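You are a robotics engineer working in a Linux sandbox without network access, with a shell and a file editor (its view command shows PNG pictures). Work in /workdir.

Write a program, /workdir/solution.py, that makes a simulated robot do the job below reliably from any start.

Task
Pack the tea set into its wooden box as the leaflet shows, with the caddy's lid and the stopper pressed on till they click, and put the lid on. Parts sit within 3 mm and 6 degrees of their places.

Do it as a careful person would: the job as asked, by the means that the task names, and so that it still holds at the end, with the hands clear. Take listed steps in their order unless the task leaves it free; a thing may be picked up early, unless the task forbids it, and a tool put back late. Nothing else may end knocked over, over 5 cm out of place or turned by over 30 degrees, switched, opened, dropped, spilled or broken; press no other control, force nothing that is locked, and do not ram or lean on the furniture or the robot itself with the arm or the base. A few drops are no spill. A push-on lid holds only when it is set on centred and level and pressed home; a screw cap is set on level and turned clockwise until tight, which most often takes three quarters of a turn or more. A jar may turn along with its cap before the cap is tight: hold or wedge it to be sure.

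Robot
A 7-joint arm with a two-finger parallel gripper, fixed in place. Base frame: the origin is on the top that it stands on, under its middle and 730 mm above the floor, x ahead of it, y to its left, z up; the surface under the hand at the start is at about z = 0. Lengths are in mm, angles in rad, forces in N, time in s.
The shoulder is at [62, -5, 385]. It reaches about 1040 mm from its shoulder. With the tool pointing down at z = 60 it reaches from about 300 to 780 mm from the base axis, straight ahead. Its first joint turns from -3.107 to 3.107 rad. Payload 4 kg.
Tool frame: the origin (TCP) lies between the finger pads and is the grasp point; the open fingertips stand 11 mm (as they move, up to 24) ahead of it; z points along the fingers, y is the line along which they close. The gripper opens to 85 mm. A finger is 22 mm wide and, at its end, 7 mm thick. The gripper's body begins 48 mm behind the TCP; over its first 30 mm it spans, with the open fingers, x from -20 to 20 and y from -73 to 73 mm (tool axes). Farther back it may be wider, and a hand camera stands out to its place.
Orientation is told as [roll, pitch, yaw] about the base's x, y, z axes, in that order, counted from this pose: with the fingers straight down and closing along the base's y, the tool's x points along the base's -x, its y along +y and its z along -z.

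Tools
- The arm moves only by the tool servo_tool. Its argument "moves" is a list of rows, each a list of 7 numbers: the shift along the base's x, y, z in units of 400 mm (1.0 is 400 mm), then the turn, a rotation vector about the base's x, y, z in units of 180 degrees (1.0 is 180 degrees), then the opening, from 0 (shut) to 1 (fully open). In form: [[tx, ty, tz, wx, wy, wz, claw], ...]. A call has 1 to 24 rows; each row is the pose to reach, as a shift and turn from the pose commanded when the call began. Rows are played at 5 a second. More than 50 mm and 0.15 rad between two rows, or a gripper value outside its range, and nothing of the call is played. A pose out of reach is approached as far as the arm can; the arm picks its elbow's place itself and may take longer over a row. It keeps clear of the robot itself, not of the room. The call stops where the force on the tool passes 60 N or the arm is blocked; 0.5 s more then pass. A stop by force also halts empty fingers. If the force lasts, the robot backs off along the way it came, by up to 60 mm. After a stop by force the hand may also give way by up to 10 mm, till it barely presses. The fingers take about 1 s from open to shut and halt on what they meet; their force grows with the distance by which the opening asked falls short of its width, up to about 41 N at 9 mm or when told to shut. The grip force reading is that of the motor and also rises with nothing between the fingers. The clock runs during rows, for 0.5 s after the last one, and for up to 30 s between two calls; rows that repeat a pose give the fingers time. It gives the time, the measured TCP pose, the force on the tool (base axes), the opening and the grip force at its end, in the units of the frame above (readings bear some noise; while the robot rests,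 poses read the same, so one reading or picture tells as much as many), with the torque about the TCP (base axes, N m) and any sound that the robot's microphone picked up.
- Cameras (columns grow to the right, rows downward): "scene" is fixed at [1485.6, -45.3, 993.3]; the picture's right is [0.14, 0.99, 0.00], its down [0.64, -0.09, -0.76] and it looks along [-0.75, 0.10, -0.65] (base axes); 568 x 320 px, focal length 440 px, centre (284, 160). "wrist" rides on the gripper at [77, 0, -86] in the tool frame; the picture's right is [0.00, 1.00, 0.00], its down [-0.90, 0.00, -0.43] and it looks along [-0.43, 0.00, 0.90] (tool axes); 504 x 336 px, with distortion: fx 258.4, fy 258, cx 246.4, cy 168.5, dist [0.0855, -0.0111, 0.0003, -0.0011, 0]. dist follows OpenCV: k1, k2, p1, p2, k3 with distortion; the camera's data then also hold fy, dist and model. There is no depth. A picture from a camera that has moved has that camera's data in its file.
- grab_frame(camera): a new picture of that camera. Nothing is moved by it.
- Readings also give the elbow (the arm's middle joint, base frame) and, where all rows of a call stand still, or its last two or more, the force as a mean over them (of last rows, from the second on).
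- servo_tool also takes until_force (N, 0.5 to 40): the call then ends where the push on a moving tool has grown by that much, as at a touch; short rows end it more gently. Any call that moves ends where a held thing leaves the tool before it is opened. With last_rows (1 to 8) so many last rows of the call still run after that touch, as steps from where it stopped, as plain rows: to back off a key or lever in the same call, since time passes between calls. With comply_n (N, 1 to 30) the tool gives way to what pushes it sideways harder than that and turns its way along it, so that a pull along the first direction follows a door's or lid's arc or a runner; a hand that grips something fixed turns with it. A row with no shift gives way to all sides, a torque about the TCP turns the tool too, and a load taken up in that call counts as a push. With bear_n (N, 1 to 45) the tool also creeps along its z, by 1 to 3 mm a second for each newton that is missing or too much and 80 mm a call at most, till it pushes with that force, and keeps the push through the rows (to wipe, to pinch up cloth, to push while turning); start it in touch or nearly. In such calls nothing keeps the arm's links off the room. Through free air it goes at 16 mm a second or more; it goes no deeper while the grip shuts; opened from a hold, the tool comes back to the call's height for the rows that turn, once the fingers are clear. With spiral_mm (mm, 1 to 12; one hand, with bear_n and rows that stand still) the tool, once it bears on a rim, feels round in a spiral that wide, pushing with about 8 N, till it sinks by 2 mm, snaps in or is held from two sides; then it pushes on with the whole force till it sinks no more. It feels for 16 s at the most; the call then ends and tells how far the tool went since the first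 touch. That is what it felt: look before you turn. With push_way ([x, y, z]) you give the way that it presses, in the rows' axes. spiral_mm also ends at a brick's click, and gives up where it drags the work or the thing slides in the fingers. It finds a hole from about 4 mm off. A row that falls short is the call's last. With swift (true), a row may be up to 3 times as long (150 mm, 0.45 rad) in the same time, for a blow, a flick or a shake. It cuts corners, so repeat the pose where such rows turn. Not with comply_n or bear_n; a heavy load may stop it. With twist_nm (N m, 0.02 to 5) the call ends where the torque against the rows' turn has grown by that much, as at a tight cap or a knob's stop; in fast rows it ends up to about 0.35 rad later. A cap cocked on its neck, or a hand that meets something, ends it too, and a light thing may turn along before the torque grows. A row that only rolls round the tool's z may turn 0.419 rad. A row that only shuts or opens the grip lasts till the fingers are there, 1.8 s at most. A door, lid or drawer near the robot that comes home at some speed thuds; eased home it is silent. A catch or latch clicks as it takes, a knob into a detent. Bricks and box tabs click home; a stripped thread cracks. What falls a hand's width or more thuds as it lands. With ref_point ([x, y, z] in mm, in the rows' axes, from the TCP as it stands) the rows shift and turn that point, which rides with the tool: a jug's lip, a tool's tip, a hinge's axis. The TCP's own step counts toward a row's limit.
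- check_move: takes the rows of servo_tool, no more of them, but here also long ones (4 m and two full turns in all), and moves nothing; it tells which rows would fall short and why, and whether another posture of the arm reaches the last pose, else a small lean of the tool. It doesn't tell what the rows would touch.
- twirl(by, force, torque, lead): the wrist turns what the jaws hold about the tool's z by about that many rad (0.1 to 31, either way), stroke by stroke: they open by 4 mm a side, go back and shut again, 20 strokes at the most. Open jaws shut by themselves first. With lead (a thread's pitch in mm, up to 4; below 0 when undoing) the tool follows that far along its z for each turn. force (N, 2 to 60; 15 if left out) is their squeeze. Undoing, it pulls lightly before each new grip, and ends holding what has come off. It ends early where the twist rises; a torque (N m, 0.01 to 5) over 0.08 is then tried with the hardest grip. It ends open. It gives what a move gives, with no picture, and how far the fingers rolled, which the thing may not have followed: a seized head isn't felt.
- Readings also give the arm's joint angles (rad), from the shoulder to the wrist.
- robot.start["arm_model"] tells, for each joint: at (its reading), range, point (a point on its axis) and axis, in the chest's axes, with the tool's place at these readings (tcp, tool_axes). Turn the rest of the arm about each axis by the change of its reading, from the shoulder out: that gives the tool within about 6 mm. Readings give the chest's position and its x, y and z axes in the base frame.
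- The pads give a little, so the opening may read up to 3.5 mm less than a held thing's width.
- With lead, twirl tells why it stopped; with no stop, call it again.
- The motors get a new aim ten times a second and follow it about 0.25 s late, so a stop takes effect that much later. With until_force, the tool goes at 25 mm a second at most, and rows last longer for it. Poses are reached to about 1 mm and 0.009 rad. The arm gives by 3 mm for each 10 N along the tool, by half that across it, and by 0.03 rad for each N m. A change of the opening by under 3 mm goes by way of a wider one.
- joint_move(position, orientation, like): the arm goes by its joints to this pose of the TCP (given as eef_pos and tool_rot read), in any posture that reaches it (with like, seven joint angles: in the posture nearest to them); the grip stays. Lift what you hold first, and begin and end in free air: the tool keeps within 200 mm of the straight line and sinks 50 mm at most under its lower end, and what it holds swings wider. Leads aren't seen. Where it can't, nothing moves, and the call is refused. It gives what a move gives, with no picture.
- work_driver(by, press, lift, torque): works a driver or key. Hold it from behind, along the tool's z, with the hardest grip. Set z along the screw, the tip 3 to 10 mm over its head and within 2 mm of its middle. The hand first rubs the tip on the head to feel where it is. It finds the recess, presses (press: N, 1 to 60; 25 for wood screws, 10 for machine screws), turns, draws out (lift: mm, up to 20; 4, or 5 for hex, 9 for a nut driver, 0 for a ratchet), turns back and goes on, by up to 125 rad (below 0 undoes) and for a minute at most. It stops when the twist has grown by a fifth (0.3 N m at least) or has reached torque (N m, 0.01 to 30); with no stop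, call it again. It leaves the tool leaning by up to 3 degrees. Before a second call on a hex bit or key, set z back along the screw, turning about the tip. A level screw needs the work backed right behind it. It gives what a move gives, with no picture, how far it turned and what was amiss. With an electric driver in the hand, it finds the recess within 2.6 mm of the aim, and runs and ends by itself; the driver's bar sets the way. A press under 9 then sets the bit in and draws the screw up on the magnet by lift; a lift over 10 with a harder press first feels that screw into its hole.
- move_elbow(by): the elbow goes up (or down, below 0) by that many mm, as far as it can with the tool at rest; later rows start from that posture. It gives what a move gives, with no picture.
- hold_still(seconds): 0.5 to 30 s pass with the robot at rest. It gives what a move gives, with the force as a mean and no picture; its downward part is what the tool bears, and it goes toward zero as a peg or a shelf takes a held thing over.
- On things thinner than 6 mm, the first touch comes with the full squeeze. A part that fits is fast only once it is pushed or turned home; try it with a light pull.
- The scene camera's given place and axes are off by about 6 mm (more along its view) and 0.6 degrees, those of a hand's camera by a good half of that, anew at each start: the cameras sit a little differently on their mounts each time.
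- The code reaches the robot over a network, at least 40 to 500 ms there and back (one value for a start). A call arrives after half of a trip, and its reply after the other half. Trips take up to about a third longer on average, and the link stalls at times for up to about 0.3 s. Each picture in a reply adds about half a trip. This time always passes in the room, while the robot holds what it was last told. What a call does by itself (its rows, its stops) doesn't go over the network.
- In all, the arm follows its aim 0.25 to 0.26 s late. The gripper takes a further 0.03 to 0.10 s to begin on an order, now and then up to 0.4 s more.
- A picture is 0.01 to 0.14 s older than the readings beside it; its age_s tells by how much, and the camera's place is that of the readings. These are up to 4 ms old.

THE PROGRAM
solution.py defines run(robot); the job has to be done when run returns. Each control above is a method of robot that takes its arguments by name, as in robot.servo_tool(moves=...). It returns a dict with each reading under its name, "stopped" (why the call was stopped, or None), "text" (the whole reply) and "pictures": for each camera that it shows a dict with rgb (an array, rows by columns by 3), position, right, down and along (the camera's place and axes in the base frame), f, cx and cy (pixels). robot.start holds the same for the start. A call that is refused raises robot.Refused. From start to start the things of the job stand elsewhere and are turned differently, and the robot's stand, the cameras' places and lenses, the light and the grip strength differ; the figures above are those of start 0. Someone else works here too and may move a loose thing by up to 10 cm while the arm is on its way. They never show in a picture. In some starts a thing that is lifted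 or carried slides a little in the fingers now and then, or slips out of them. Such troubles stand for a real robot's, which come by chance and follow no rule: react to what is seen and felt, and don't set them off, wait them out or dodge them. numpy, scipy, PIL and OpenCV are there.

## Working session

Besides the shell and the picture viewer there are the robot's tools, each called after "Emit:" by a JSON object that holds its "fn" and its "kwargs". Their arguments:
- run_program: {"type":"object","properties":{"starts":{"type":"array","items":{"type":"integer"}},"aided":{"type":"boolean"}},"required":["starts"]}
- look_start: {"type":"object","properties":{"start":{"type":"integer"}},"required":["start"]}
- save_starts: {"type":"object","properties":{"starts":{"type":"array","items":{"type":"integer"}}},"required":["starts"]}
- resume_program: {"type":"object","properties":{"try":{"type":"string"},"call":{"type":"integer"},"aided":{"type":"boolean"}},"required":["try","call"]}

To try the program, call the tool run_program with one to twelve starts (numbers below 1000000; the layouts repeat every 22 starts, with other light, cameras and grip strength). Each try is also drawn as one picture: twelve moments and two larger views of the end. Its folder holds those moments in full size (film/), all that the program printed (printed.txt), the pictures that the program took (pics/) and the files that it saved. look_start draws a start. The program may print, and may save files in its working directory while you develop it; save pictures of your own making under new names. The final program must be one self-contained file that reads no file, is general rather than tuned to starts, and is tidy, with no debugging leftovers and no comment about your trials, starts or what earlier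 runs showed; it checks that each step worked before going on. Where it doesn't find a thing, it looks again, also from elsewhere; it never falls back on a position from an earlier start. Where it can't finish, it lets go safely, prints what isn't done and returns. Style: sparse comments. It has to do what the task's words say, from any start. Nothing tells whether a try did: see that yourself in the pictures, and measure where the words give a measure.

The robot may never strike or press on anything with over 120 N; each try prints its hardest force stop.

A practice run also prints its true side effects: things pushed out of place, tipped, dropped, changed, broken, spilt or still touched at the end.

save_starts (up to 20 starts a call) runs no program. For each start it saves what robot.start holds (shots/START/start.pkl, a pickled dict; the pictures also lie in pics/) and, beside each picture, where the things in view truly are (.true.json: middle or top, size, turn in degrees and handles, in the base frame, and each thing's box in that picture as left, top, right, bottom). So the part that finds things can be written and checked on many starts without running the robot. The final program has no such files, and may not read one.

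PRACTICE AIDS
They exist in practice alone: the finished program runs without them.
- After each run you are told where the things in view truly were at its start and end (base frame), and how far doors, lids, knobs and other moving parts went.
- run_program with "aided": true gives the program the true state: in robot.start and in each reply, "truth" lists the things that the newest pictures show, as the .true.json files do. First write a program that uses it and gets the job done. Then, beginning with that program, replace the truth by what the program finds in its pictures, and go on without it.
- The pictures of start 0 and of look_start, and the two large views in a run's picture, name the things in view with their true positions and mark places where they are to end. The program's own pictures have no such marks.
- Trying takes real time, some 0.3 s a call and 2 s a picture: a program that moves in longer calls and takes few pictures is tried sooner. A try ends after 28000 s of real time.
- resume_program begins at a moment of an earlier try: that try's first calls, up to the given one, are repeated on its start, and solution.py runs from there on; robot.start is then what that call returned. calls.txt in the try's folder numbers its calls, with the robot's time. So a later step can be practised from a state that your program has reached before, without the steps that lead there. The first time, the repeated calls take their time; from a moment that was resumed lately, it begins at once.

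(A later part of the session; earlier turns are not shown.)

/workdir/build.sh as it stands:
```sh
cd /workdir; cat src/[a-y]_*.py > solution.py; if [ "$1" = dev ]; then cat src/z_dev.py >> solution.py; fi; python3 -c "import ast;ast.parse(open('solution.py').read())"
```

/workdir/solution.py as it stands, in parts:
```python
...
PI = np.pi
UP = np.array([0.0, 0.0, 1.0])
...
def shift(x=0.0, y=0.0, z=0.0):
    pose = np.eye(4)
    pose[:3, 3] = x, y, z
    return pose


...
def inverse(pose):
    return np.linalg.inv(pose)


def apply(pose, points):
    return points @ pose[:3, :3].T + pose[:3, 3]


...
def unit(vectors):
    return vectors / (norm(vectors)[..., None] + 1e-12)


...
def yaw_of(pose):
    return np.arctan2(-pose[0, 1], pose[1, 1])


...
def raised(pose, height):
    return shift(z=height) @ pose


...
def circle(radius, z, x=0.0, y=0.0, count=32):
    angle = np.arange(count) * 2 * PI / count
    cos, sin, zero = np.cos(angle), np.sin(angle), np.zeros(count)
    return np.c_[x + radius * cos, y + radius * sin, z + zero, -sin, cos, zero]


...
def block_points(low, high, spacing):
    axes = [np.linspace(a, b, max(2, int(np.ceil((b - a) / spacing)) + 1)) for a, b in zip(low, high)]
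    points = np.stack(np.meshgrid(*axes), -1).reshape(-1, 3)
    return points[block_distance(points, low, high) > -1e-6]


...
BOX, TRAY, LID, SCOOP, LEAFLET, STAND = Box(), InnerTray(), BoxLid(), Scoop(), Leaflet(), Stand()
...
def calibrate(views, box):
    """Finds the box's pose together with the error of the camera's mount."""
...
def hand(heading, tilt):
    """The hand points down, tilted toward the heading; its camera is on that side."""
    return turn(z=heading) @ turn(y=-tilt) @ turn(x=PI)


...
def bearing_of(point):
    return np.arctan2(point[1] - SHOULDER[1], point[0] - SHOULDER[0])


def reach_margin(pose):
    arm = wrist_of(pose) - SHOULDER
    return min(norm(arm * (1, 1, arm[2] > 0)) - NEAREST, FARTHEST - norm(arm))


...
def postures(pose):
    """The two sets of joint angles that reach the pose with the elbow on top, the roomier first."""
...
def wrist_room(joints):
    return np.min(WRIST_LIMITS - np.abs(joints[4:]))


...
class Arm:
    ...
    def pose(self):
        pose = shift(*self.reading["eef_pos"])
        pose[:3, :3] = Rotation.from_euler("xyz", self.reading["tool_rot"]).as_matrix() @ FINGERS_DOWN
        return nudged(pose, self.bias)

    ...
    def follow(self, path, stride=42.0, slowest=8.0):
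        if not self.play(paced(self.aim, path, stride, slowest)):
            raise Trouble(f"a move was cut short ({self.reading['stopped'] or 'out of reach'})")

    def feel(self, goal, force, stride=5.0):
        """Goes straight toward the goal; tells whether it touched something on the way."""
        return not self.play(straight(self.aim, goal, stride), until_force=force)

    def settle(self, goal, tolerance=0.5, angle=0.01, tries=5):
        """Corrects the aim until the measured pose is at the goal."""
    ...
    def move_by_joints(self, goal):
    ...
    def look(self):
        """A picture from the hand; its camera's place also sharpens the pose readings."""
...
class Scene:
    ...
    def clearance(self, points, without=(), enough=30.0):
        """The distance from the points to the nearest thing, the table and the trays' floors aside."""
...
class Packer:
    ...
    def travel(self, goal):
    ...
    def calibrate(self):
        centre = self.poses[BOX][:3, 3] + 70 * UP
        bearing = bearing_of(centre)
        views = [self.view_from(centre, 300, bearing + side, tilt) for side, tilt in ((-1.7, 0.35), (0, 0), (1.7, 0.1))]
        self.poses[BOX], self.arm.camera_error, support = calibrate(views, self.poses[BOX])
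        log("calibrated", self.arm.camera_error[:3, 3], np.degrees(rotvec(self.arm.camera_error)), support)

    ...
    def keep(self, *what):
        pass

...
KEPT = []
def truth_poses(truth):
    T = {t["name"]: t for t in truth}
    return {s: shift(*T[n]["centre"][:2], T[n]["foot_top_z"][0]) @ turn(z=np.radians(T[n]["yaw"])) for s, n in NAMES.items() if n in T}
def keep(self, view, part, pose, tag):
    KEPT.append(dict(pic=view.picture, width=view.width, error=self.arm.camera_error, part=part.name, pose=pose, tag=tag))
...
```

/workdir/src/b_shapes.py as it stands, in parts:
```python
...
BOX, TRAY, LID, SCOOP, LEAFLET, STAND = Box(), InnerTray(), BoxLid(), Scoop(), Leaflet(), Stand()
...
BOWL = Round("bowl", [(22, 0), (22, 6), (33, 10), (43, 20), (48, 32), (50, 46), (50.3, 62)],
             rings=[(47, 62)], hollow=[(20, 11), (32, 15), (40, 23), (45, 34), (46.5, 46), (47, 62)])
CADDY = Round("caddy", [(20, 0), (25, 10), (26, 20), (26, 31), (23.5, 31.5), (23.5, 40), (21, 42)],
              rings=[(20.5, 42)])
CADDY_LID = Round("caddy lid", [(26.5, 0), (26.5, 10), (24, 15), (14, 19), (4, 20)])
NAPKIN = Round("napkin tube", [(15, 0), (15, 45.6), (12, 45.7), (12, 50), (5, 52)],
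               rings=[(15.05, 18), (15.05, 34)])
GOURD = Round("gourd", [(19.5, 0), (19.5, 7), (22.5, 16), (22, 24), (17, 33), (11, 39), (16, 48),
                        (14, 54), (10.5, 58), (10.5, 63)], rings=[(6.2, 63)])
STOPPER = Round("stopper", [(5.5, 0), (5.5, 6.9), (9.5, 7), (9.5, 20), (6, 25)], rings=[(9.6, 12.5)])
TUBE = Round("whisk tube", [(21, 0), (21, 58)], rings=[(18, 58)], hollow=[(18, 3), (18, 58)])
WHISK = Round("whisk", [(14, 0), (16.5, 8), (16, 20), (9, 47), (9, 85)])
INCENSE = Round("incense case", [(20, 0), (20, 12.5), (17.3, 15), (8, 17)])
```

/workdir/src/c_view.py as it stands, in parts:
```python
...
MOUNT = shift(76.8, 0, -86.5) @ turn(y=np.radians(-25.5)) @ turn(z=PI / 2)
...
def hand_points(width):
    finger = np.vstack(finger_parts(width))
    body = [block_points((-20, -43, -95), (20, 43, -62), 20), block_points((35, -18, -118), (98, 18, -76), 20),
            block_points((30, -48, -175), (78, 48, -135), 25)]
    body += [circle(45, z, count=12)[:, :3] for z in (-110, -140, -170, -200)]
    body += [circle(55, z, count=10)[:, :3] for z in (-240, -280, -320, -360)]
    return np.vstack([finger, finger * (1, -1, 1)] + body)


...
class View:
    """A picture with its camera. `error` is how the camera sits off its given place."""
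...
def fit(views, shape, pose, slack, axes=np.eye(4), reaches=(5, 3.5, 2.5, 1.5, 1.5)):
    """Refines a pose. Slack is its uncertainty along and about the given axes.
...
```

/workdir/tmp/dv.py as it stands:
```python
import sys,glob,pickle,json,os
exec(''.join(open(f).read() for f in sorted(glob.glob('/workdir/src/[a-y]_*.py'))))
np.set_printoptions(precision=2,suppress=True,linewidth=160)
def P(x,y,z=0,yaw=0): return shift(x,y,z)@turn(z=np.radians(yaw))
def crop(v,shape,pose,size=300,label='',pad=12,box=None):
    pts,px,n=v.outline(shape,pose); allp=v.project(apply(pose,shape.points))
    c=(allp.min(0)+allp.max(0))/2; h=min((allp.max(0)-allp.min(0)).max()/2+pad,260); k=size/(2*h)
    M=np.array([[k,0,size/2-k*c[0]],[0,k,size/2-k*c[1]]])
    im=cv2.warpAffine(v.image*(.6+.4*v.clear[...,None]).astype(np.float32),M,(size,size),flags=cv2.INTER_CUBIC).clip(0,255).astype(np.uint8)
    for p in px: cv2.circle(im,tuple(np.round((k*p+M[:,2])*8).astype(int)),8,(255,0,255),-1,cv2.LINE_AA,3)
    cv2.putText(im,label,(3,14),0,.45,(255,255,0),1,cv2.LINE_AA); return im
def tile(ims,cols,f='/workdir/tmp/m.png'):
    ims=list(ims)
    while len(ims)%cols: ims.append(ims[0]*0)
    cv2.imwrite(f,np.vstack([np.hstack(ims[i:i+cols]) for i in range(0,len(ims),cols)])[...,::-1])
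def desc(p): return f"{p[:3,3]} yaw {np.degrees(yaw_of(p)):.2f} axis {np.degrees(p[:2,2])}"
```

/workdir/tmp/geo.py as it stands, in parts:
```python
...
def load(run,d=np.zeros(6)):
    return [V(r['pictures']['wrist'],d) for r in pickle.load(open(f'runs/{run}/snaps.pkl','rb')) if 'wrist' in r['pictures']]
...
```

```bash
cd /workdir && cut -c1-110 runs/010_start2/printed.txt | head -50
```

```text
[20] calibrated [-2.24 -0.89  2.43] [-0.45 -0.01  0.17] 1.0
[30] probe 66 180 zcut -33.54 d 15.01 model 19.5 True [-0.3  0.2  0. ] [0.01, -0.02, -0.01]
[38] probe 66 180 zcut -53.64 d 16.64 model 19.5 True [-0.2 -0.2 -0.8] [-0.05, -0.03, -0.01]
[44] probe 66 180 zcut -70.24 d 18.43 model 20.0 True [-0.6 -0.2 -0.1] [-0.02, 0.01, 0.01]
[52] probe 66 180 zcut -78.04 d 16.86 model 20.0 True [ 0.1 -0.8 -0.4] [0.01, 0.02, 0.0]
[56] probe 66 180 zcut -89.04 d 50.38 model 20.0 True [ 0.2  0.  -0.8] [-0.02, -0.02, 0.01]
[60] probe 66 180 zcut -104.24 d 47.77 model 20.0 True [ 1.7 -0.7  0. ] [0.0, 0.0, 0.02]
[72] probe 66 157 zcut -33.74 d 26.73 model 37.63 True [-0.3 -0.8  0.4] [0.0, -0.02, -0.01]
[78] probe 66 157 zcut -54.44 d 25.19 model 37.99 True [-0.7  0.  -0.6] [-0.03, 0.01, -0.02]
[85] probe 66 157 zcut -69.84 d 24.08 model 38.71 False [ 0.   0.8 -0.1] [-0.02, 0.0, -0.02]
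[92] probe 66 157 zcut -79.34 d 24.21 model 38.71 False [-0.9 -0.1 -0.3] [0.02, 0.03, 0.0]
[97] probe 66 157 zcut -88.94 d 45.35 model 39.07 True [ 0.4 -0.2 -0.2] [-0.01, -0.02, 0.01]
[102] probe 66 157 zcut -104.84 d 43.94 model 39.07 True [-0.6 -0.4 -0.3] [0.05, 0.04, 0.03]
[114] probe 66 135 zcut -33.24 d 40.54 model 55.15 False [ 0.3 -0.7  0.1] [-0.01, 0.03, 0.02]
[120] probe 66 135 zcut -53.64 d 41.42 model 55.81 False [-0.6  0.9  0. ] [-0.02, 0.01, -0.01]
[127] probe 66 135 zcut -68.84 d 43.12 model 57.11 False [ 0.  -0.2 -0.7] [-0.03, -0.03, 0.04]
[134] probe 66 135 zcut -78.34 d 43.08 model 57.11 False [ 0.3  1.1 -0.6] [0.0, 0.02, 0.0]
[140] probe 66 135 zcut -88.24 d 43.05 model 57.76 False [-0.6  0.2  0.8] [0.02, 0.04, -0.02]
[147] probe 66 135 zcut -103.14 d 44.07 model 57.76 False [0.  0.  0.1] [0.0, 0.01, 0.01]
[159] probe 66 112 zcut -33.04 d 51.61 model 64.86 True [ 0.3  0.6 -0.3] [-0.01, 0.03, -0.01]
[166] probe 66 112 zcut -54.34 d 52.79 model 65.71 True [ 0.3 -0.1 -1. ] [-0.02, -0.01, 0.02]
[172] probe 66 112 zcut -68.94 d 52.6 model 67.42 False [ 0.4  0.6 -0.6] [0.03, 0.02, 0.02]
[180] probe 66 112 zcut -79.24 d 53.2 model 67.42 True [-0.8  0.4 -0.7] [0.02, 0.0, -0.01]
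[186] probe 66 112 zcut -89.64 d 53.67 model 68.28 False [ 0.2 -0.1  0.3] [0.0, 0.0, 0.05]
[193] probe 66 112 zcut -103.24 d 54.58 model 68.28 False [0.9 0.  0.2] [0.0, 0.01, -0.01]
[205] probe 66 90 zcut -34.24 d 51.61 model 64.5 True [ 0.4  0.  -0.3] [-0.01, 0.01, 0.0]
[212] probe 66 90 zcut -52.54 d 52.03 model 65.42 True [0.  0.4 0.1] [-0.01, 0.03, 0.01]
[219] probe 66 90 zcut -70.64 d 53.4 model 67.26 True [-0.8  0.9  0.7] [-0.02, 0.02, -0.01]
[226] probe 66 90 zcut -78.64 d 54.02 model 67.26 True [-1.4 -0.7 -0.9] [-0.01, 0.01, -0.02]
[232] probe 66 90 zcut -88.64 d 54.21 model 68.18 False [ 0.7 -0.4  0.9] [0.01, -0.02, 0.02]
[239] probe 66 90 zcut -103.64 d 53.75 model 68.18 False [ 0.5 -0.6 -0.3] [-0.03, 0.08, 0.03]
[252] probe 66 45 zcut -34.14 d 41.13 model 55.15 False [-0.2  0.2 -0.2] [-0.04, 0.0, 0.02]
[259] probe 66 45 zcut -53.04 d 41.93 model 55.81 True [-0.1  0.3 -0.5] [-0.02, -0.01, 0.03]
[265] probe 66 45 zcut -70.14 d 43.23 model 57.11 False [0.4 1.  0.4] [-0.01, 0.04, 0.02]
[272] probe 66 45 zcut -79.74 d 66.65 model 82.02 False [-0.6  0.6 -0.5] [-0.01, 0.0, 0.05]
[279] probe 66 45 zcut -90.04 d 67.1 model 82.02 False [-0.4 -0.2 -0.7] [0.04, 0.01, 0.04]
[286] probe 66 45 zcut -105.44 d 67.64 model 82.02 False [-0.2 -0.3 -0.2] [0.02, -0.03, 0.01]
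[308] probe 66 0 zcut -34.94 d 5.12 model 19.5 False [ 0.3 -0.1  0.3] [0.02, -0.01, -0.03]
[317] probe 66 0 zcut -55.34 d 5.6 model 19.5 False [ 0.   0.1 -0.2] [0.01, 0.03, 0.01]
[325] probe 66 0 zcut -70.44 d 4.89 model 20.0 False [ 0.6 -0.1  0. ] [-0.01, 0.04, 0.03]
[332] probe 66 0 zcut -79.94 d 82.39 model 98.0 False [1.4 0.2 0.6] [0.01, 0.05, 0.01]
[339] probe 66 0 zcut -90.24 d 83.46 model 98.0 False [-0.6 -0.2  0.8] [-0.03, -0.01, -0.04]
[346] probe 66 0 zcut -105.14 d 82.74 model 98.0 False [ 0.1 -0.5 -0.5] [0.0, 0.01, 0.04]
[364] probe 15 180 zcut -35.24 d 4.72 model 19.5 False [ 0.2 -0.4  0.5] [0.0, -0.01, 0.0]
[372] probe 15 180 zcut -55.14 d 4.58 model 19.5 False [-0.5  0.4  0. ] [-0.02, 0.0, -0.02]
[381] probe 15 180 zcut -70.24 d 5.52 model 20.0 False [0.8 0.5 0.2] [-0.03, 0.09, 0.04]
[389] probe 15 180 zcut -80.44 d 5.28 model 20.0 False [ 0.2  0.7 -0.2] [-0.01, 0.03, 0.02]
[394] probe 15 180 zcut -89.34 d 38.48 model 20.0 True [-0.1  0.2  0.2] [0.01, -0.01, 0.0]
[399] probe 15 180 zcut -104.64 d 38.07 model 20.0 True [ 0.6 -1.1  0.5] [0.0, 0.0, 0.02]
[412] probe 15 135 zcut -33.84 d 24.09 model 39.36 False [-0.6  0.5  0.3] [0.0, -0.03, 0.02]
```

```bash
cd /workdir
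cat > tmp/probe2.py <<'E'

def run(robot):
    global log
    p = Packer(robot); arm=p.arm
    def log(*w): print(f"[{p.arm.reading['time_s']:.0f}]", *[round(float(x), 2) if isinstance(x, float) else x for x in w])
    p.poses.update(truth_poses(robot.start["truth"]))
    p.arm.move_by_joints(shift(520, 0, 380) @ hand(0, 0.2))
    p.poses.update(truth_poses(robot.grab_frame(camera="wrist")["truth"]))
    p.calibrate()
    box=p.poses[BOX]
    arm.opening=15
    for phi,tilt,ds in ((180,0,(25,35,45,49,51,53,55)),(157,0,(49,51,53,55)),(180,35,(75,90,105,120,140,160,180)),(0,0,(25,45,55,65,80,88,92,96)),(45,0,(60,70,78)),(0,-30,(120,140,160,180))):
        h=yaw_of(box)+PI/2-np.radians(phi)
        def at(d,z): 
            q=hand(h,np.radians(tilt)); q[:3,3]=apply(box,np.array([60.,-85-d,z])); return q
        p.travel(at(ds[0]+10,170))
        for d in ds:
            top=95 if tilt==0 else 135
            arm.follow([at(d,top)]); arm.settle(at(d,top),0.5)
            t=arm.feel(at(d,42),3,8)
            loc=apply(inverse(box),arm.pose[:3,3])
            rim=apply(inverse(arm.pose)@box,np.array([[loc[0],-85,134.],[loc[0],-77,134.]]))
            log("probe",phi,tilt,"d",-85-loc[1],"z",loc[2],t,rim[0],rim[1],arm.force)
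            arm.follow([raised(arm.aim,top-arm.aim[2,3])])
        arm.follow([raised(arm.aim,80)])
    # depths inside the box with the shut fingers
    arm.opening=0
    for x,y in ((-51,0),(-5,0),(21,0)):
        q=hand(yaw_of(box)+PI/2,0); q[:3,3]=apply(box,np.array([x,y,50.]))
        p.travel(raised(q,130)); arm.look(); arm.follow([q]); arm.settle(q); arm.look()
        for k in range(2):
            t=arm.feel(raised(q,-28),3,2); v=arm.look(); log("depth",x,y,t,v.tool[2,3],arm.force,arm.width); arm.follow([q])
        arm.follow([raised(q,130)])
    q[:3,3]=apply(box,np.array([60,-180,45.])); p.travel(q); arm.look()
    for k in range(2):
        t=arm.feel(raised(q,-28),3,2); v=arm.look(); log("table",t,v.tool[2,3],arm.force); arm.follow([q])
    q[:3,3]=apply(box,np.array([0,-81,175.])); p.travel(q); arm.look()
    for k in range(2):
        t=arm.feel(raised(q,-28),3,2); v=arm.look(); log("rim",t,v.tool[2,3],arm.force); arm.follow([q])
E
sh build.sh dev && cat tmp/probe2.py >> solution.py
```

```text
(no output)
```

Emit:
{"fn": "run_program", "kwargs": {"starts": [2], "aided": true}}

```text
start 2: the program ran to its end; ended at 370 s after 259 calls; force stops 0; side effects: none; picture: runs/011_start2/film.png
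truly, at the start (base frame, mm): wooden tea set box middle [350.0, 149.0, 67.0], turned 138.0 degrees; black lacquer caddy middle [475.0, 232.0, 21.0], turned -83.0 degrees; blue and white napkin tube middle [880.0, -22.0, 26.0], turned 62.0 degrees; pale inner tray middle [266.0, 505.0, 17.0], turned 132.0 degrees; green sweets gourd middle [530.0, 289.0, 32.0], turned 38.0 degrees; brown whisk tube middle [714.0, 93.0, 33.0], turned 44.0 degrees; travel tea bowl middle [663.0, -87.0, 35.0], turned 171.0 degrees; small bamboo whisk middle [658.0, 64.0, 47.0], turned -18.0 degrees; bamboo tea scoop middle [539.0, -91.0, 17.0], turned 135.0 degrees; wooden box lid middle [125.0, 380.0, 21.0], turned 132.0 degrees; yellow incense case middle [604.0, 13.0, 13.0], turned -48.0 degrees; black caddy lid middle [537.0, -16.0, 14.0], turned -53.0 degrees; straw stopper middle [450.0, -21.0, 17.0], turned -171.0 degrees; red utensil tray middle [631.0, 2.0, 7.0], turned 135.0 degrees
truly, at the end (base frame, mm): wooden tea set box middle [351.0, 149.0, 67.0], turned 139.0 degrees; black lacquer caddy middle [475.0, 232.0, 21.0], turned -83.0 degrees; blue and white napkin tube middle [880.0, -22.0, 26.0], turned 62.0 degrees; pale inner tray middle [266.0, 505.0, 17.0], turned 132.0 degrees; green sweets gourd middle [530.0, 289.0, 32.0], turned 38.0 degrees; brown whisk tube middle [714.0, 93.0, 33.0], turned 44.0 degrees; travel tea bowl middle [663.0, -87.0, 35.0], turned 171.0 degrees; small bamboo whisk middle [658.0, 64.0, 47.0], turned -18.0 degrees; bamboo tea scoop middle [539.0, -91.0, 17.0], turned 135.0 degrees; wooden box lid middle [125.0, 380.0, 21.0], turned 132.0 degrees; yellow incense case middle [604.0, 13.0, 13.0], turned -48.0 degrees; black caddy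 lid middle [537.0, -16.0, 14.0], turned -53.0 degrees; straw stopper middle [450.0, -21.0, 17.0], turned -171.0 degrees; red utensil tray middle [631.0, 2.0, 7.0], turned 135.0 degrees; red lid tray middle [191.0, 438.0, 7.0], turned 132.0 degrees; tea set leaflet middle [335.0, -212.0, 133.0], turned 142.0 degrees
 z 75.76 True [ -52.62    0.29 -108.01] [ -59.17    0.29 -112.6 ] [0.3 0.  0.3]
[138] probe 180 35 d 119.13 z 41.36 False [ -44.09    0.3  -144.33] [ -50.63    0.32 -148.93] [-0.2 -0.1 -0.2]
[149] probe 180 35 d 139.38 z 41.76 False [ -60.72   -0.06 -155.71] [ -67.26   -0.06 -160.33] [-0.3  0.  -0.6]
[157] probe 180 35 d 160.51 z 43.06 False [ -79.23    0.38 -166.6 ] [ -85.79    0.42 -171.19] [ 0.1  0.8 -0.3]
[164] probe 180 35 d 180.4 z 41.96 False [ -94.35    0.12 -179.2 ] [-100.89    0.15 -183.81] [-0.4 -0.1  0.3]
[181] probe 0 0 d 24.06 z 41.76 False [ 24.3   -0.08 -92.18] [ 32.3   -0.12 -92.15] [-0.6  0.6  0.1]
[187] probe 0 0 d 43.76 z 42.06 False [ 43.72   0.09 -91.96] [ 51.72   0.12 -91.96] [-0.7  0.3  0.3]
[193] probe 0 0 d 55.12 z 40.86 False [ 55.27  -0.4  -93.05] [ 63.27  -0.44 -93.04] [ 0.1 -0.2  1.1]
[199] probe 0 0 d 64.84 z 43.46 True [ 65.25  -0.06 -90.24] [ 73.25  -0.07 -90.2 ] [ 0.  -0.4  0.5]
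[208] probe 0 0 d 80.67 z 51.36 True [ 80.23  -0.42 -83.07] [ 88.23  -0.43 -83.11] [-0.3 -0.1 -0.1]
[216] probe 0 0 d 88.1 z 46.26 True [ 88.07   0.34 -87.77] [ 96.07   0.33 -87.77] [0.8 0.3 0.5]
[221] probe 0 0 d 91.85 z 41.96 False [ 91.17  -0.19 -92.71] [ 99.17  -0.2  -92.77] [ 0.  -0.1  0.2]
[226] probe 0 0 d 95.84 z 41.36 False [ 95.62  -0.39 -92.87] [103.62  -0.41 -92.88] [ 0.3 -0.6 -0.4]
[250] probe 45 0 d 59.55 z 50.26 True [ 42.48 -42.28 -83.47] [ 48.13 -47.94 -83.43] [ 1.3 -1.3  1.6]
[257] probe 45 0 d 70.22 z 42.86 False [ 49.95 -50.12 -90.72] [ 55.59 -55.79 -90.67] [1.4 0.5 2.4]
[262] probe 45 0 d 79.58 z 42.06 False [ 56.63 -56.69 -91.46] [ 62.26 -62.38 -91.41] [0.1 0.2 0.4]
[282] probe 0 -30 d 119.8 z 100.86 True [ 87.91   0.09 -87.88] [ 94.87   0.1  -91.82] [0.2 0.  0.5]
[290] probe 0 -30 d 138.67 z 42.06 False [  73.86   -0.41 -149.09] [  80.78   -0.44 -153.1 ] [-0.2 -0.2  0.6]
[298] probe 0 -30 d 160.24 z 41.86 False [  92.9    -0.03 -159.8 ] [  99.83   -0.03 -163.79] [-0.2  0.1  0.4]
[307] probe 0 -30 d 180.7 z 41.36 False [ 110.04    0.49 -170.66] [ 116.97    0.5  -174.67] [-0.7  0.   0.6]
[320] depth -51 0 True 50.47 [0.4 0.5 0.7] 0.0
[322] depth -51 0 True 50.7 [-0.3  0.2  0.9] 0.0
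[330] depth -5 0 True 50.94 [-1.7  0.3  1.2] 0.0
[332] depth -5 0 True 50.53 [ 0.7 -0.4 -0.6] 0.0
[343] depth 21 0 True 50.67 [ 0.7 -0.2  1.6] 0.0
[345] depth 21 0 True 50.3 [-0.2 -2.3  2.2] 0.0
[354] table True 24.08 [-0.5  0.7  2.3]
[358] table True 31.8 [ 0.1  0.3 -0.6]
[365] rim True 157.92 [-0.2 -0.8  0.6]
[369] rim True 157.79 [-1.1 -0.3  1.4]
```

```bash
cd /workdir && cut -c1-130 runs/011_start2/printed.txt | head -18
```

```text
[20] calibrated [-2.2  -0.79  2.35] [-0.44 -0.03  0.18] 1.0
[31] probe 180 0 d 24.62 z 49.76 True [-24.42   0.17 -84.3 ] [-32.42   0.17 -84.32] [-1.4 -1.1  0.4]
[37] probe 180 0 d 35.39 z 50.46 True [-35.2    0.17 -83.62] [-43.2    0.18 -83.64] [-0.2 -0.4  0.7]
[42] probe 180 0 d 45.2 z 50.36 True [-45.34   0.18 -83.57] [-53.34   0.19 -83.55] [-0.7 -0.3  1.1]
[52] probe 180 0 d 48.29 z 50.56 True [-48.26   0.45 -83.46] [-56.26   0.47 -83.46] [-0.1  0.5  1.7]
[58] probe 180 0 d 49.48 z 50.56 True [-49.2   -0.28 -83.61] [-57.2   -0.32 -83.63] [-0.4 -1.2  1.5]
[64] probe 180 0 d 52.83 z 49.96 True [-53.05  -0.23 -83.9 ] [-61.05  -0.23 -83.88] [0.5 0.6 1.1]
[70] probe 180 0 d 55.19 z 41.56 False [-55.16   0.39 -92.46] [-63.16   0.39 -92.46] [ 0.2  0.4 -0.3]
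[82] probe 157 0 d 48.73 z 50.56 True [-44.75 -18.97 -83.51] [-52.1  -22.12 -83.53] [-1.  -0.1  0.8]
[91] probe 157 0 d 52.14 z 50.36 True [-48.19 -20.14 -83.58] [-55.56 -23.25 -83.57] [-0.4  0.2  1.8]
[96] probe 157 0 d 53.88 z 50.26 True [-49.88 -20.9  -83.61] [-57.25 -24.01 -83.59] [ 0.3 -0.2 -0.2]
[101] probe 157 0 d 54.23 z 50.16 True [-50.28 -21.04 -83.66] [-57.66 -24.14 -83.63] [ 0.2 -0.3 -0.1]
[112] probe 180 35 d 73.92 z 87.76 True [-34.23  -0.4  -80.19] [-40.79  -0.44 -84.76] [-0.1  0.2  0. ]
[122] probe 180 35 d 91.48 z 95.86 True [-53.18  -0.09 -83.63] [-59.74  -0.09 -88.21] [0.2 0.4 0.2]
[128] probe 180 35 d 105.09 z 75.76 True [ -52.62    0.29 -108.01] [ -59.17    0.29 -112.6 ] [0.3 0.  0.3]
[138] probe 180 35 d 119.13 z 41.36 False [ -44.09    0.3  -144.33] [ -50.63    0.32 -148.93] [-0.2 -0.1 -0.2]
[149] probe 180 35 d 139.38 z 41.76 False [ -60.72   -0.06 -155.71] [ -67.26   -0.06 -160.33] [-0.3  0.  -0.6]
[157] probe 180 35 d 160.51 z 43.06 False [ -79.23    0.38 -166.6 ] [ -85.79    0.42 -171.19] [ 0.1  0.8 -0.3]
```

```bash
cd /workdir
cat > tmp/k.py <<'E'
exec(open('/workdir/tmp/dv.py').read())
SH={s.name:s for s in (BOWL,CADDY,CADDY_LID,NAPKIN,GOURD,STOPPER,TUBE,WHISK,INCENSE,TRAY,LID,SCOOP,BOX)}
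def kept(run):
    K=pickle.load(open(glob.glob(f'/workdir/runs/{run:03d}_*/kept.pkl')[0],'rb'))
    for k in K: k['view']=View(k['pic'],k['width'],k['error']); k['shape']=SH[k['part']]
    return K
if __name__=='__main__' and len(sys.argv)>1 and sys.argv[0].endswith('k.py'):
    K=kept(int(sys.argv[1])); idx=eval(sys.argv[2]) if len(sys.argv)>2 else range(len(K)); cols=int(sys.argv[3]) if len(sys.argv)>3 else 4; size=int(sys.argv[4]) if len(sys.argv)>4 else 300
    tile([crop(K[i]['view'],K[i]['shape'],K[i]['pose'],size,f"{i} {K[i]['tag']}") for i in idx],cols)
E
python3 tmp/k.py 9 "[0,1,2,4,5,6]" 3 500
```

```text
(no output)
```

View /workdir/tmp/m.png

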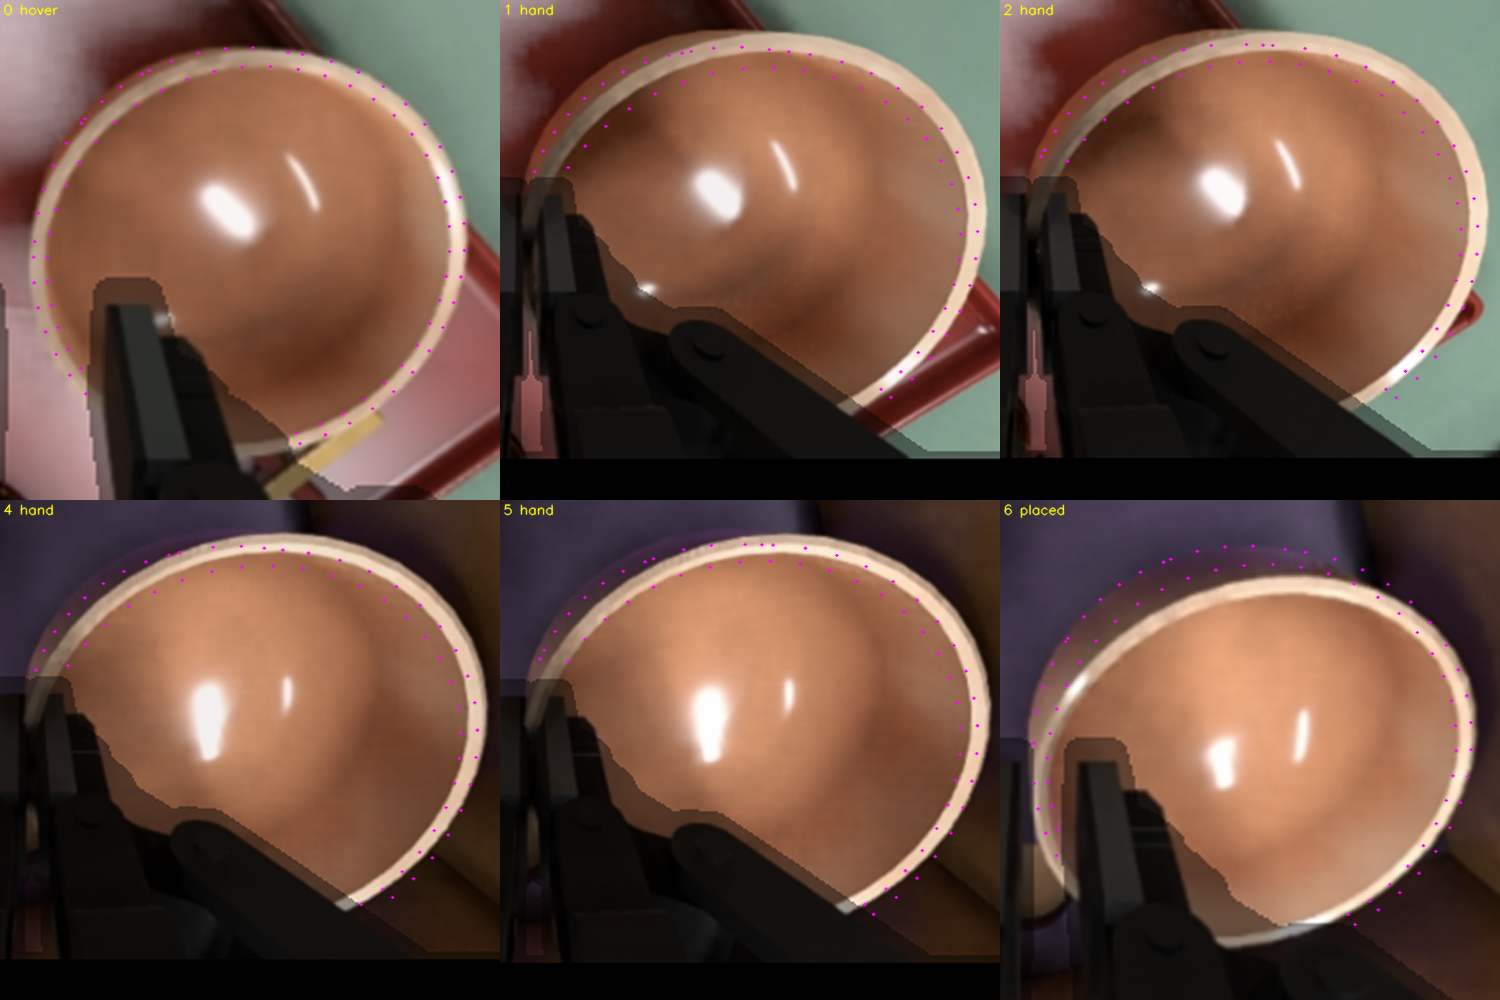

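```bash
cd /workdir && python3 - <<'E'
import json,glob,collections
S=collections.defaultdict(collections.Counter); pos=collections.defaultdict(list)
for f in glob.glob('shots/*/pics/*.true.json'):
    for t in json.load(open(f))['things']:
        S[t['name']][tuple(t['size'])]+=1; pos[t['name']].append(t['centre'][:2])
import numpy as np
for n in S:
    p=np.array(pos[n]); r=np.hypot(p[:,0]-61,p[:,1]); b=np.degrees(np.arctan2(p[:,1],p[:,0]-61))
    print(n,dict(S[n]),'r',r.min().round(),r.max().round(),'bearing',b.min().round(),b.max().round())
E
python3 - <<'E'
import re
s=open('/workdir/src/c_view.py').read()
s=s.replace("""    body = [block_points((-20, -43, -95), (20, 43, -62), 20), block_points((35, -18, -118), (98, 18, -76), 20),
            block_points((30, -48, -175), (78, 48, -135), 25)]
    body += [circle(45, z, count=12)[:, :3] for z in (-110, -140, -170, -200)]""","""    body = [block_points((-20, -43, -95), (20, 43, -62), 20), block_points((55, -15, -115), (93, 15, -81), 20),
            block_points((-55, -18, -128), (-20, 18, -83), 18), block_points((30, -48, -175), (78, 48, -135), 25)]
    body += [circle(42, z, count=12)[:, :3] for z in (-110, -140, -170, -200)]""")
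open('/workdir/src/c_view.py','w').write(s)
E
cat > tmp/probe3.py <<'E'

def run(robot):
    global log
    p = Packer(robot); arm=p.arm
    def log(*w): print(f"[{p.arm.reading['time_s']:.0f}]", *[round(float(x), 2) if isinstance(x, float) else x for x in w])
    p.poses.update(truth_poses(robot.start["truth"]))
    p.arm.move_by_joints(shift(520, 0, 380) @ hand(0, 0.2))
    p.poses.update(truth_poses(robot.grab_frame(camera="wrist")["truth"]))
    p.calibrate()
    box=p.poses[BOX]
    arm.opening=0
    for x,y,h in ((-51,0,0),(-10,-30,0),(21,0,PI)):
        q=hand(yaw_of(box)+h,0); q[:3,3]=apply(box,np.array([x,y,50.]))
        p.travel(raised(q,130)); arm.look(); arm.follow([q]); arm.settle(q); arm.look()
        for k in range(2):
            t=arm.feel(raised(q,-28),4,2); v=arm.look(); log("depth",x,y,t,v.tool[2,3]-24,arm.force); arm.follow([q])
        arm.follow([raised(q,130)])
    arm.opening=85
    pts=hand_points(85)
    for part in (BOWL,CADDY_LID,STOPPER,INCENSE,WHISK,TUBE,NAPKIN,GOURD,CADDY):
        c=p.poses[part][:3,3]+UP*part.height/2
        n=0
        for h,tilt in ((-2.4,-.3),(-1.6,.45),(-1.0,-.45),(-.4,1.0),(0,.45),(.6,1.1),(1.2,-.45),(1.8,.0),(2.5,-.5)):
            for d in (160,190,230):
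                q=hand(bearing_of(c)+h,tilt); cam=q@MOUNT
                aimdir=unit(cam[:3,2]-0.12*cam[:3,1])
                q[:3,3]=c-d*aimdir-cam[:3,3]
                if reach_margin(q)>8 and p.scene.clearance(apply(q,pts))>15 and apply(q,pts)[:,2].min()>25 and wrist_room(postures(q)[0])>.15:
                    try: p.travel(q)
                    except Trouble as e: log(e); break
                    p.keep(arm.look(),part,p.poses[part],"close"); n+=1
                    break
        log(part.name,n)
    pickle.dump(KEPT, open("kept.pkl", "wb"))
E
sh build.sh dev && cat tmp/probe3.py >> solution.py
```

```text
wooden tea set box {(240.0, 170.0, 134.0): 56} r 235.0 458.0 bearing -38.0 37.0
black lacquer caddy {(52.0, 52.0, 42.0): 56} r 227.0 812.0 bearing -59.0 29.0
blue and white napkin tube {(30.0, 30.0, 52.0): 56} r 356.0 871.0 bearing -28.0 37.0
pale inner tray {(222.0, 152.0, 25.0): 56} r 398.0 566.0 bearing 21.0 76.0
green sweets gourd {(45.0, 45.0, 63.0): 56} r 468.0 745.0 bearing -58.0 46.0
brown whisk tube {(42.0, 42.0, 58.0): 56} r 572.0 855.0 bearing -54.0 18.0
travel tea bowl {(102.0, 99.0, 62.0): 56} r 537.0 854.0 bearing -63.0 -3.0
small bamboo whisk {(33.0, 33.0, 85.0): 56} r 337.0 794.0 bearing -74.0 41.0
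bamboo tea scoop {(163.0, 10.0, 9.0): 56} r 429.0 572.0 bearing -71.0 -7.0
wooden box lid {(240.0, 170.0, 33.0): 56} r 233.0 413.0 bearing 38.0 92.0
yellow incense case {(40.0, 40.0, 17.0): 56} r 432.0 708.0 bearing -25.0 37.0
black caddy lid {(53.0, 53.0, 20.0): 56} r 197.0 699.0 bearing -70.0 49.0
straw stopper {(19.0, 19.0, 25.0): 56} r 323.0 850.0 bearing -15.0 47.0
red utensil tray {(280.0, 340.0, 14.0): 26} r 505.0 644.0 bearing -57.0 4.0
red lid tray {(280.0, 380.0, 14.0): 26} r 381.0 478.0 bearing 58.0 83.0
tea set leaflet {(420.0, 193.0, 265.0): 20} r 327.0 489.0 bearing -101.0 -36.0
```

Emit:
{"fn": "run_program", "kwargs": {"starts": [2], "aided": true}}

```text
start 2: the program ran to its end; ended at 330 s after 225 calls; force stops 0; side effects: none; picture: runs/012_start2/film.png
truly, at the start (base frame, mm): wooden tea set box middle [350.0, 149.0, 67.0], turned 138.0 degrees; black lacquer caddy middle [475.0, 232.0, 21.0], turned -83.0 degrees; blue and white napkin tube middle [880.0, -22.0, 26.0], turned 62.0 degrees; pale inner tray middle [266.0, 505.0, 17.0], turned 132.0 degrees; green sweets gourd middle [530.0, 289.0, 32.0], turned 38.0 degrees; brown whisk tube middle [714.0, 93.0, 33.0], turned 44.0 degrees; travel tea bowl middle [663.0, -87.0, 35.0], turned 171.0 degrees; small bamboo whisk middle [658.0, 64.0, 47.0], turned -18.0 degrees; bamboo tea scoop middle [539.0, -91.0, 17.0], turned 135.0 degrees; wooden box lid middle [125.0, 380.0, 21.0], turned 132.0 degrees; yellow incense case middle [604.0, 13.0, 13.0], turned -48.0 degrees; black caddy lid middle [537.0, -16.0, 14.0], turned -53.0 degrees; straw stopper middle [450.0, -21.0, 17.0], turned -171.0 degrees; red utensil tray middle [631.0, 2.0, 7.0], turned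 135.0 degrees
truly, at the end (base frame, mm): wooden tea set box middle [361.0, 160.0, 67.0], turned 139.0 degrees; black lacquer caddy middle [475.0, 232.0, 21.0], turned -83.0 degrees; blue and white napkin tube middle [880.0, -22.0, 26.0], turned 62.0 degrees; pale inner tray middle [266.0, 505.0, 17.0], turned 132.0 degrees; green sweets gourd middle [530.0, 289.0, 32.0], turned 38.0 degrees; brown whisk tube middle [714.0, 93.0, 33.0], turned 44.0 degrees; travel tea bowl middle [621.0, -48.0, 35.0], turned 172.0 degrees; small bamboo whisk middle [658.0, 64.0, 47.0], turned -18.0 degrees; bamboo tea scoop middle [539.0, -91.0, 17.0], turned 135.0 degrees; wooden box lid middle [125.0, 380.0, 21.0], turned 132.0 degrees; yellow incense case middle [604.0, 13.0, 13.0], turned -48.0 degrees; black caddy lid middle [537.0, -16.0, 14.0], turned -53.0 degrees; straw stopper middle [450.0, -21.0, 17.0], turned -171.0 degrees; red utensil tray middle [631.0, 2.0, 7.0], turned 135.0 degrees; red lid tray middle [191.0, 438.0, 7.0], turned 132.0 degrees
[20] calibrated [-2.25 -0.83  2.37] [-0.44 -0.01  0.13] 1.0
[30] depth -51 0 True 7.84 [-0.4 -0.5  1.6]
[34] depth -51 0 True 7.91 [0.4 1.  0.9]
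[45] depth -10 -30 True 17.25 [-0.2  1.  -0.1]
[48] depth -10 -30 True 15.67 [0.2 0.2 0.1]
[67] depth 21 0 True 15.82 [ 0.7 -0.1  1. ]
[71] depth 21 0 True 15.91 [-0.5  0.2  0.9]
[103] bowl 8
[138] caddy lid 7
[154] stopper 2
[186] incense case 7
[222] whisk 7
[257] whisk tube 7
[273] napkin tube 2
[273] route refused
[278] route refused
[309] gourd 7
[309] route refused
[330] caddy 3
```

```bash
cd /workdir; python3 tmp/k.py 12 "range(50)" 10 190
```

```text
(no output)
```

View /workdir/tmp/m.png

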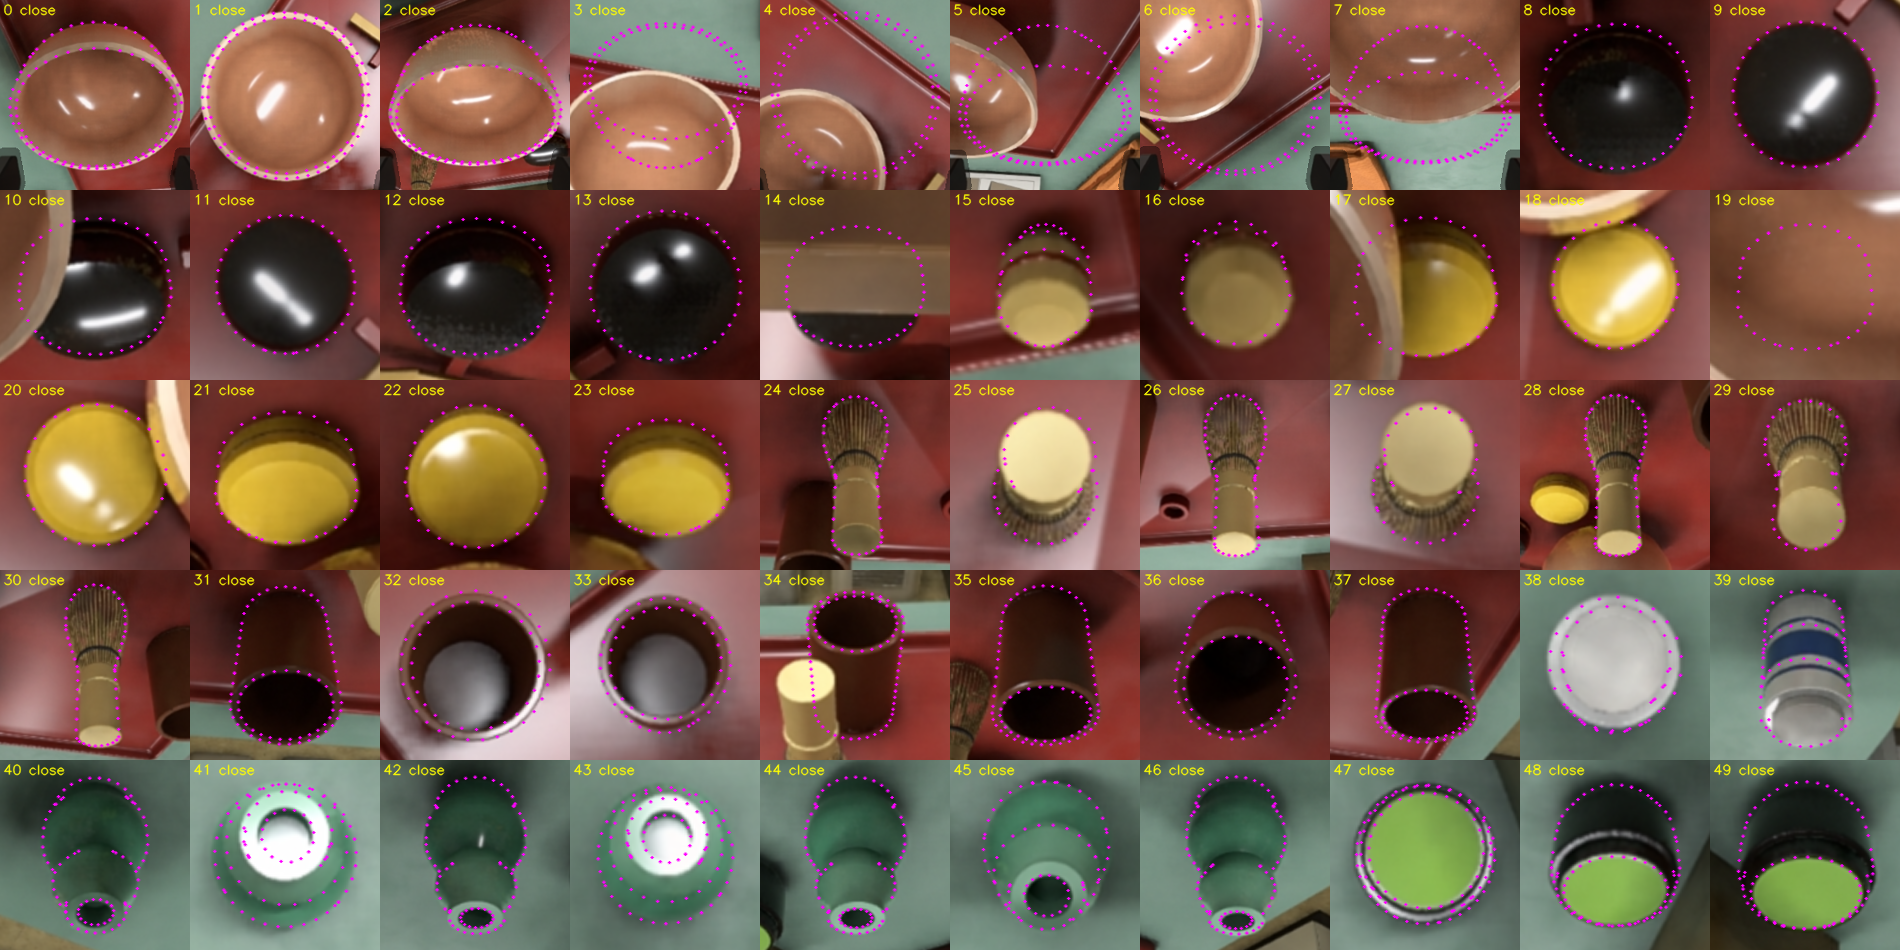

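```bash
cd /workdir && cat > tmp/a2.py <<'E'
exec(open('/workdir/tmp/k.py').read().split("if __name__")[0])
K=kept(12); ims=[]
for i in (8,12,48,49,15,39,44,21):
    k=K[i]; v=k['view']; v.image=(255*(v.image/255)**(.45 if i in(8,12,48,49,44) else .8)).astype(np.float32)
    pose,s=fit([q['view'] for q in K if q['part']==k['part']],k['shape'],k['pose'],(2,2,.01,1e-4,1e-4,1e-4)); print(k['part'],pose[:3,3],s)
    ims.append(crop(v,k['shape'],pose,480,str(i),pad=6))
tile(ims,4)
E
python3 tmp/a2.py
```

```text
caddy lid [537.79 -16.34   4.  ] 0.45574113726615906
caddy lid [537.83 -16.3    4.  ] 0.4502179026603699
caddy [475.96 231.41  -0.  ] 0.7615046501159668
caddy [475.96 231.41  -0.  ] 0.7433810830116272
stopper [449.96 -20.38   4.  ] 0.7352839708328247
napkin tube [880.66 -21.52   0.  ] 0.6846942901611328
gourd [530.75 289.42   0.  ] 0.7061134576797485
incense case [604.54  12.96   4.  ] 0.7035748958587646
```

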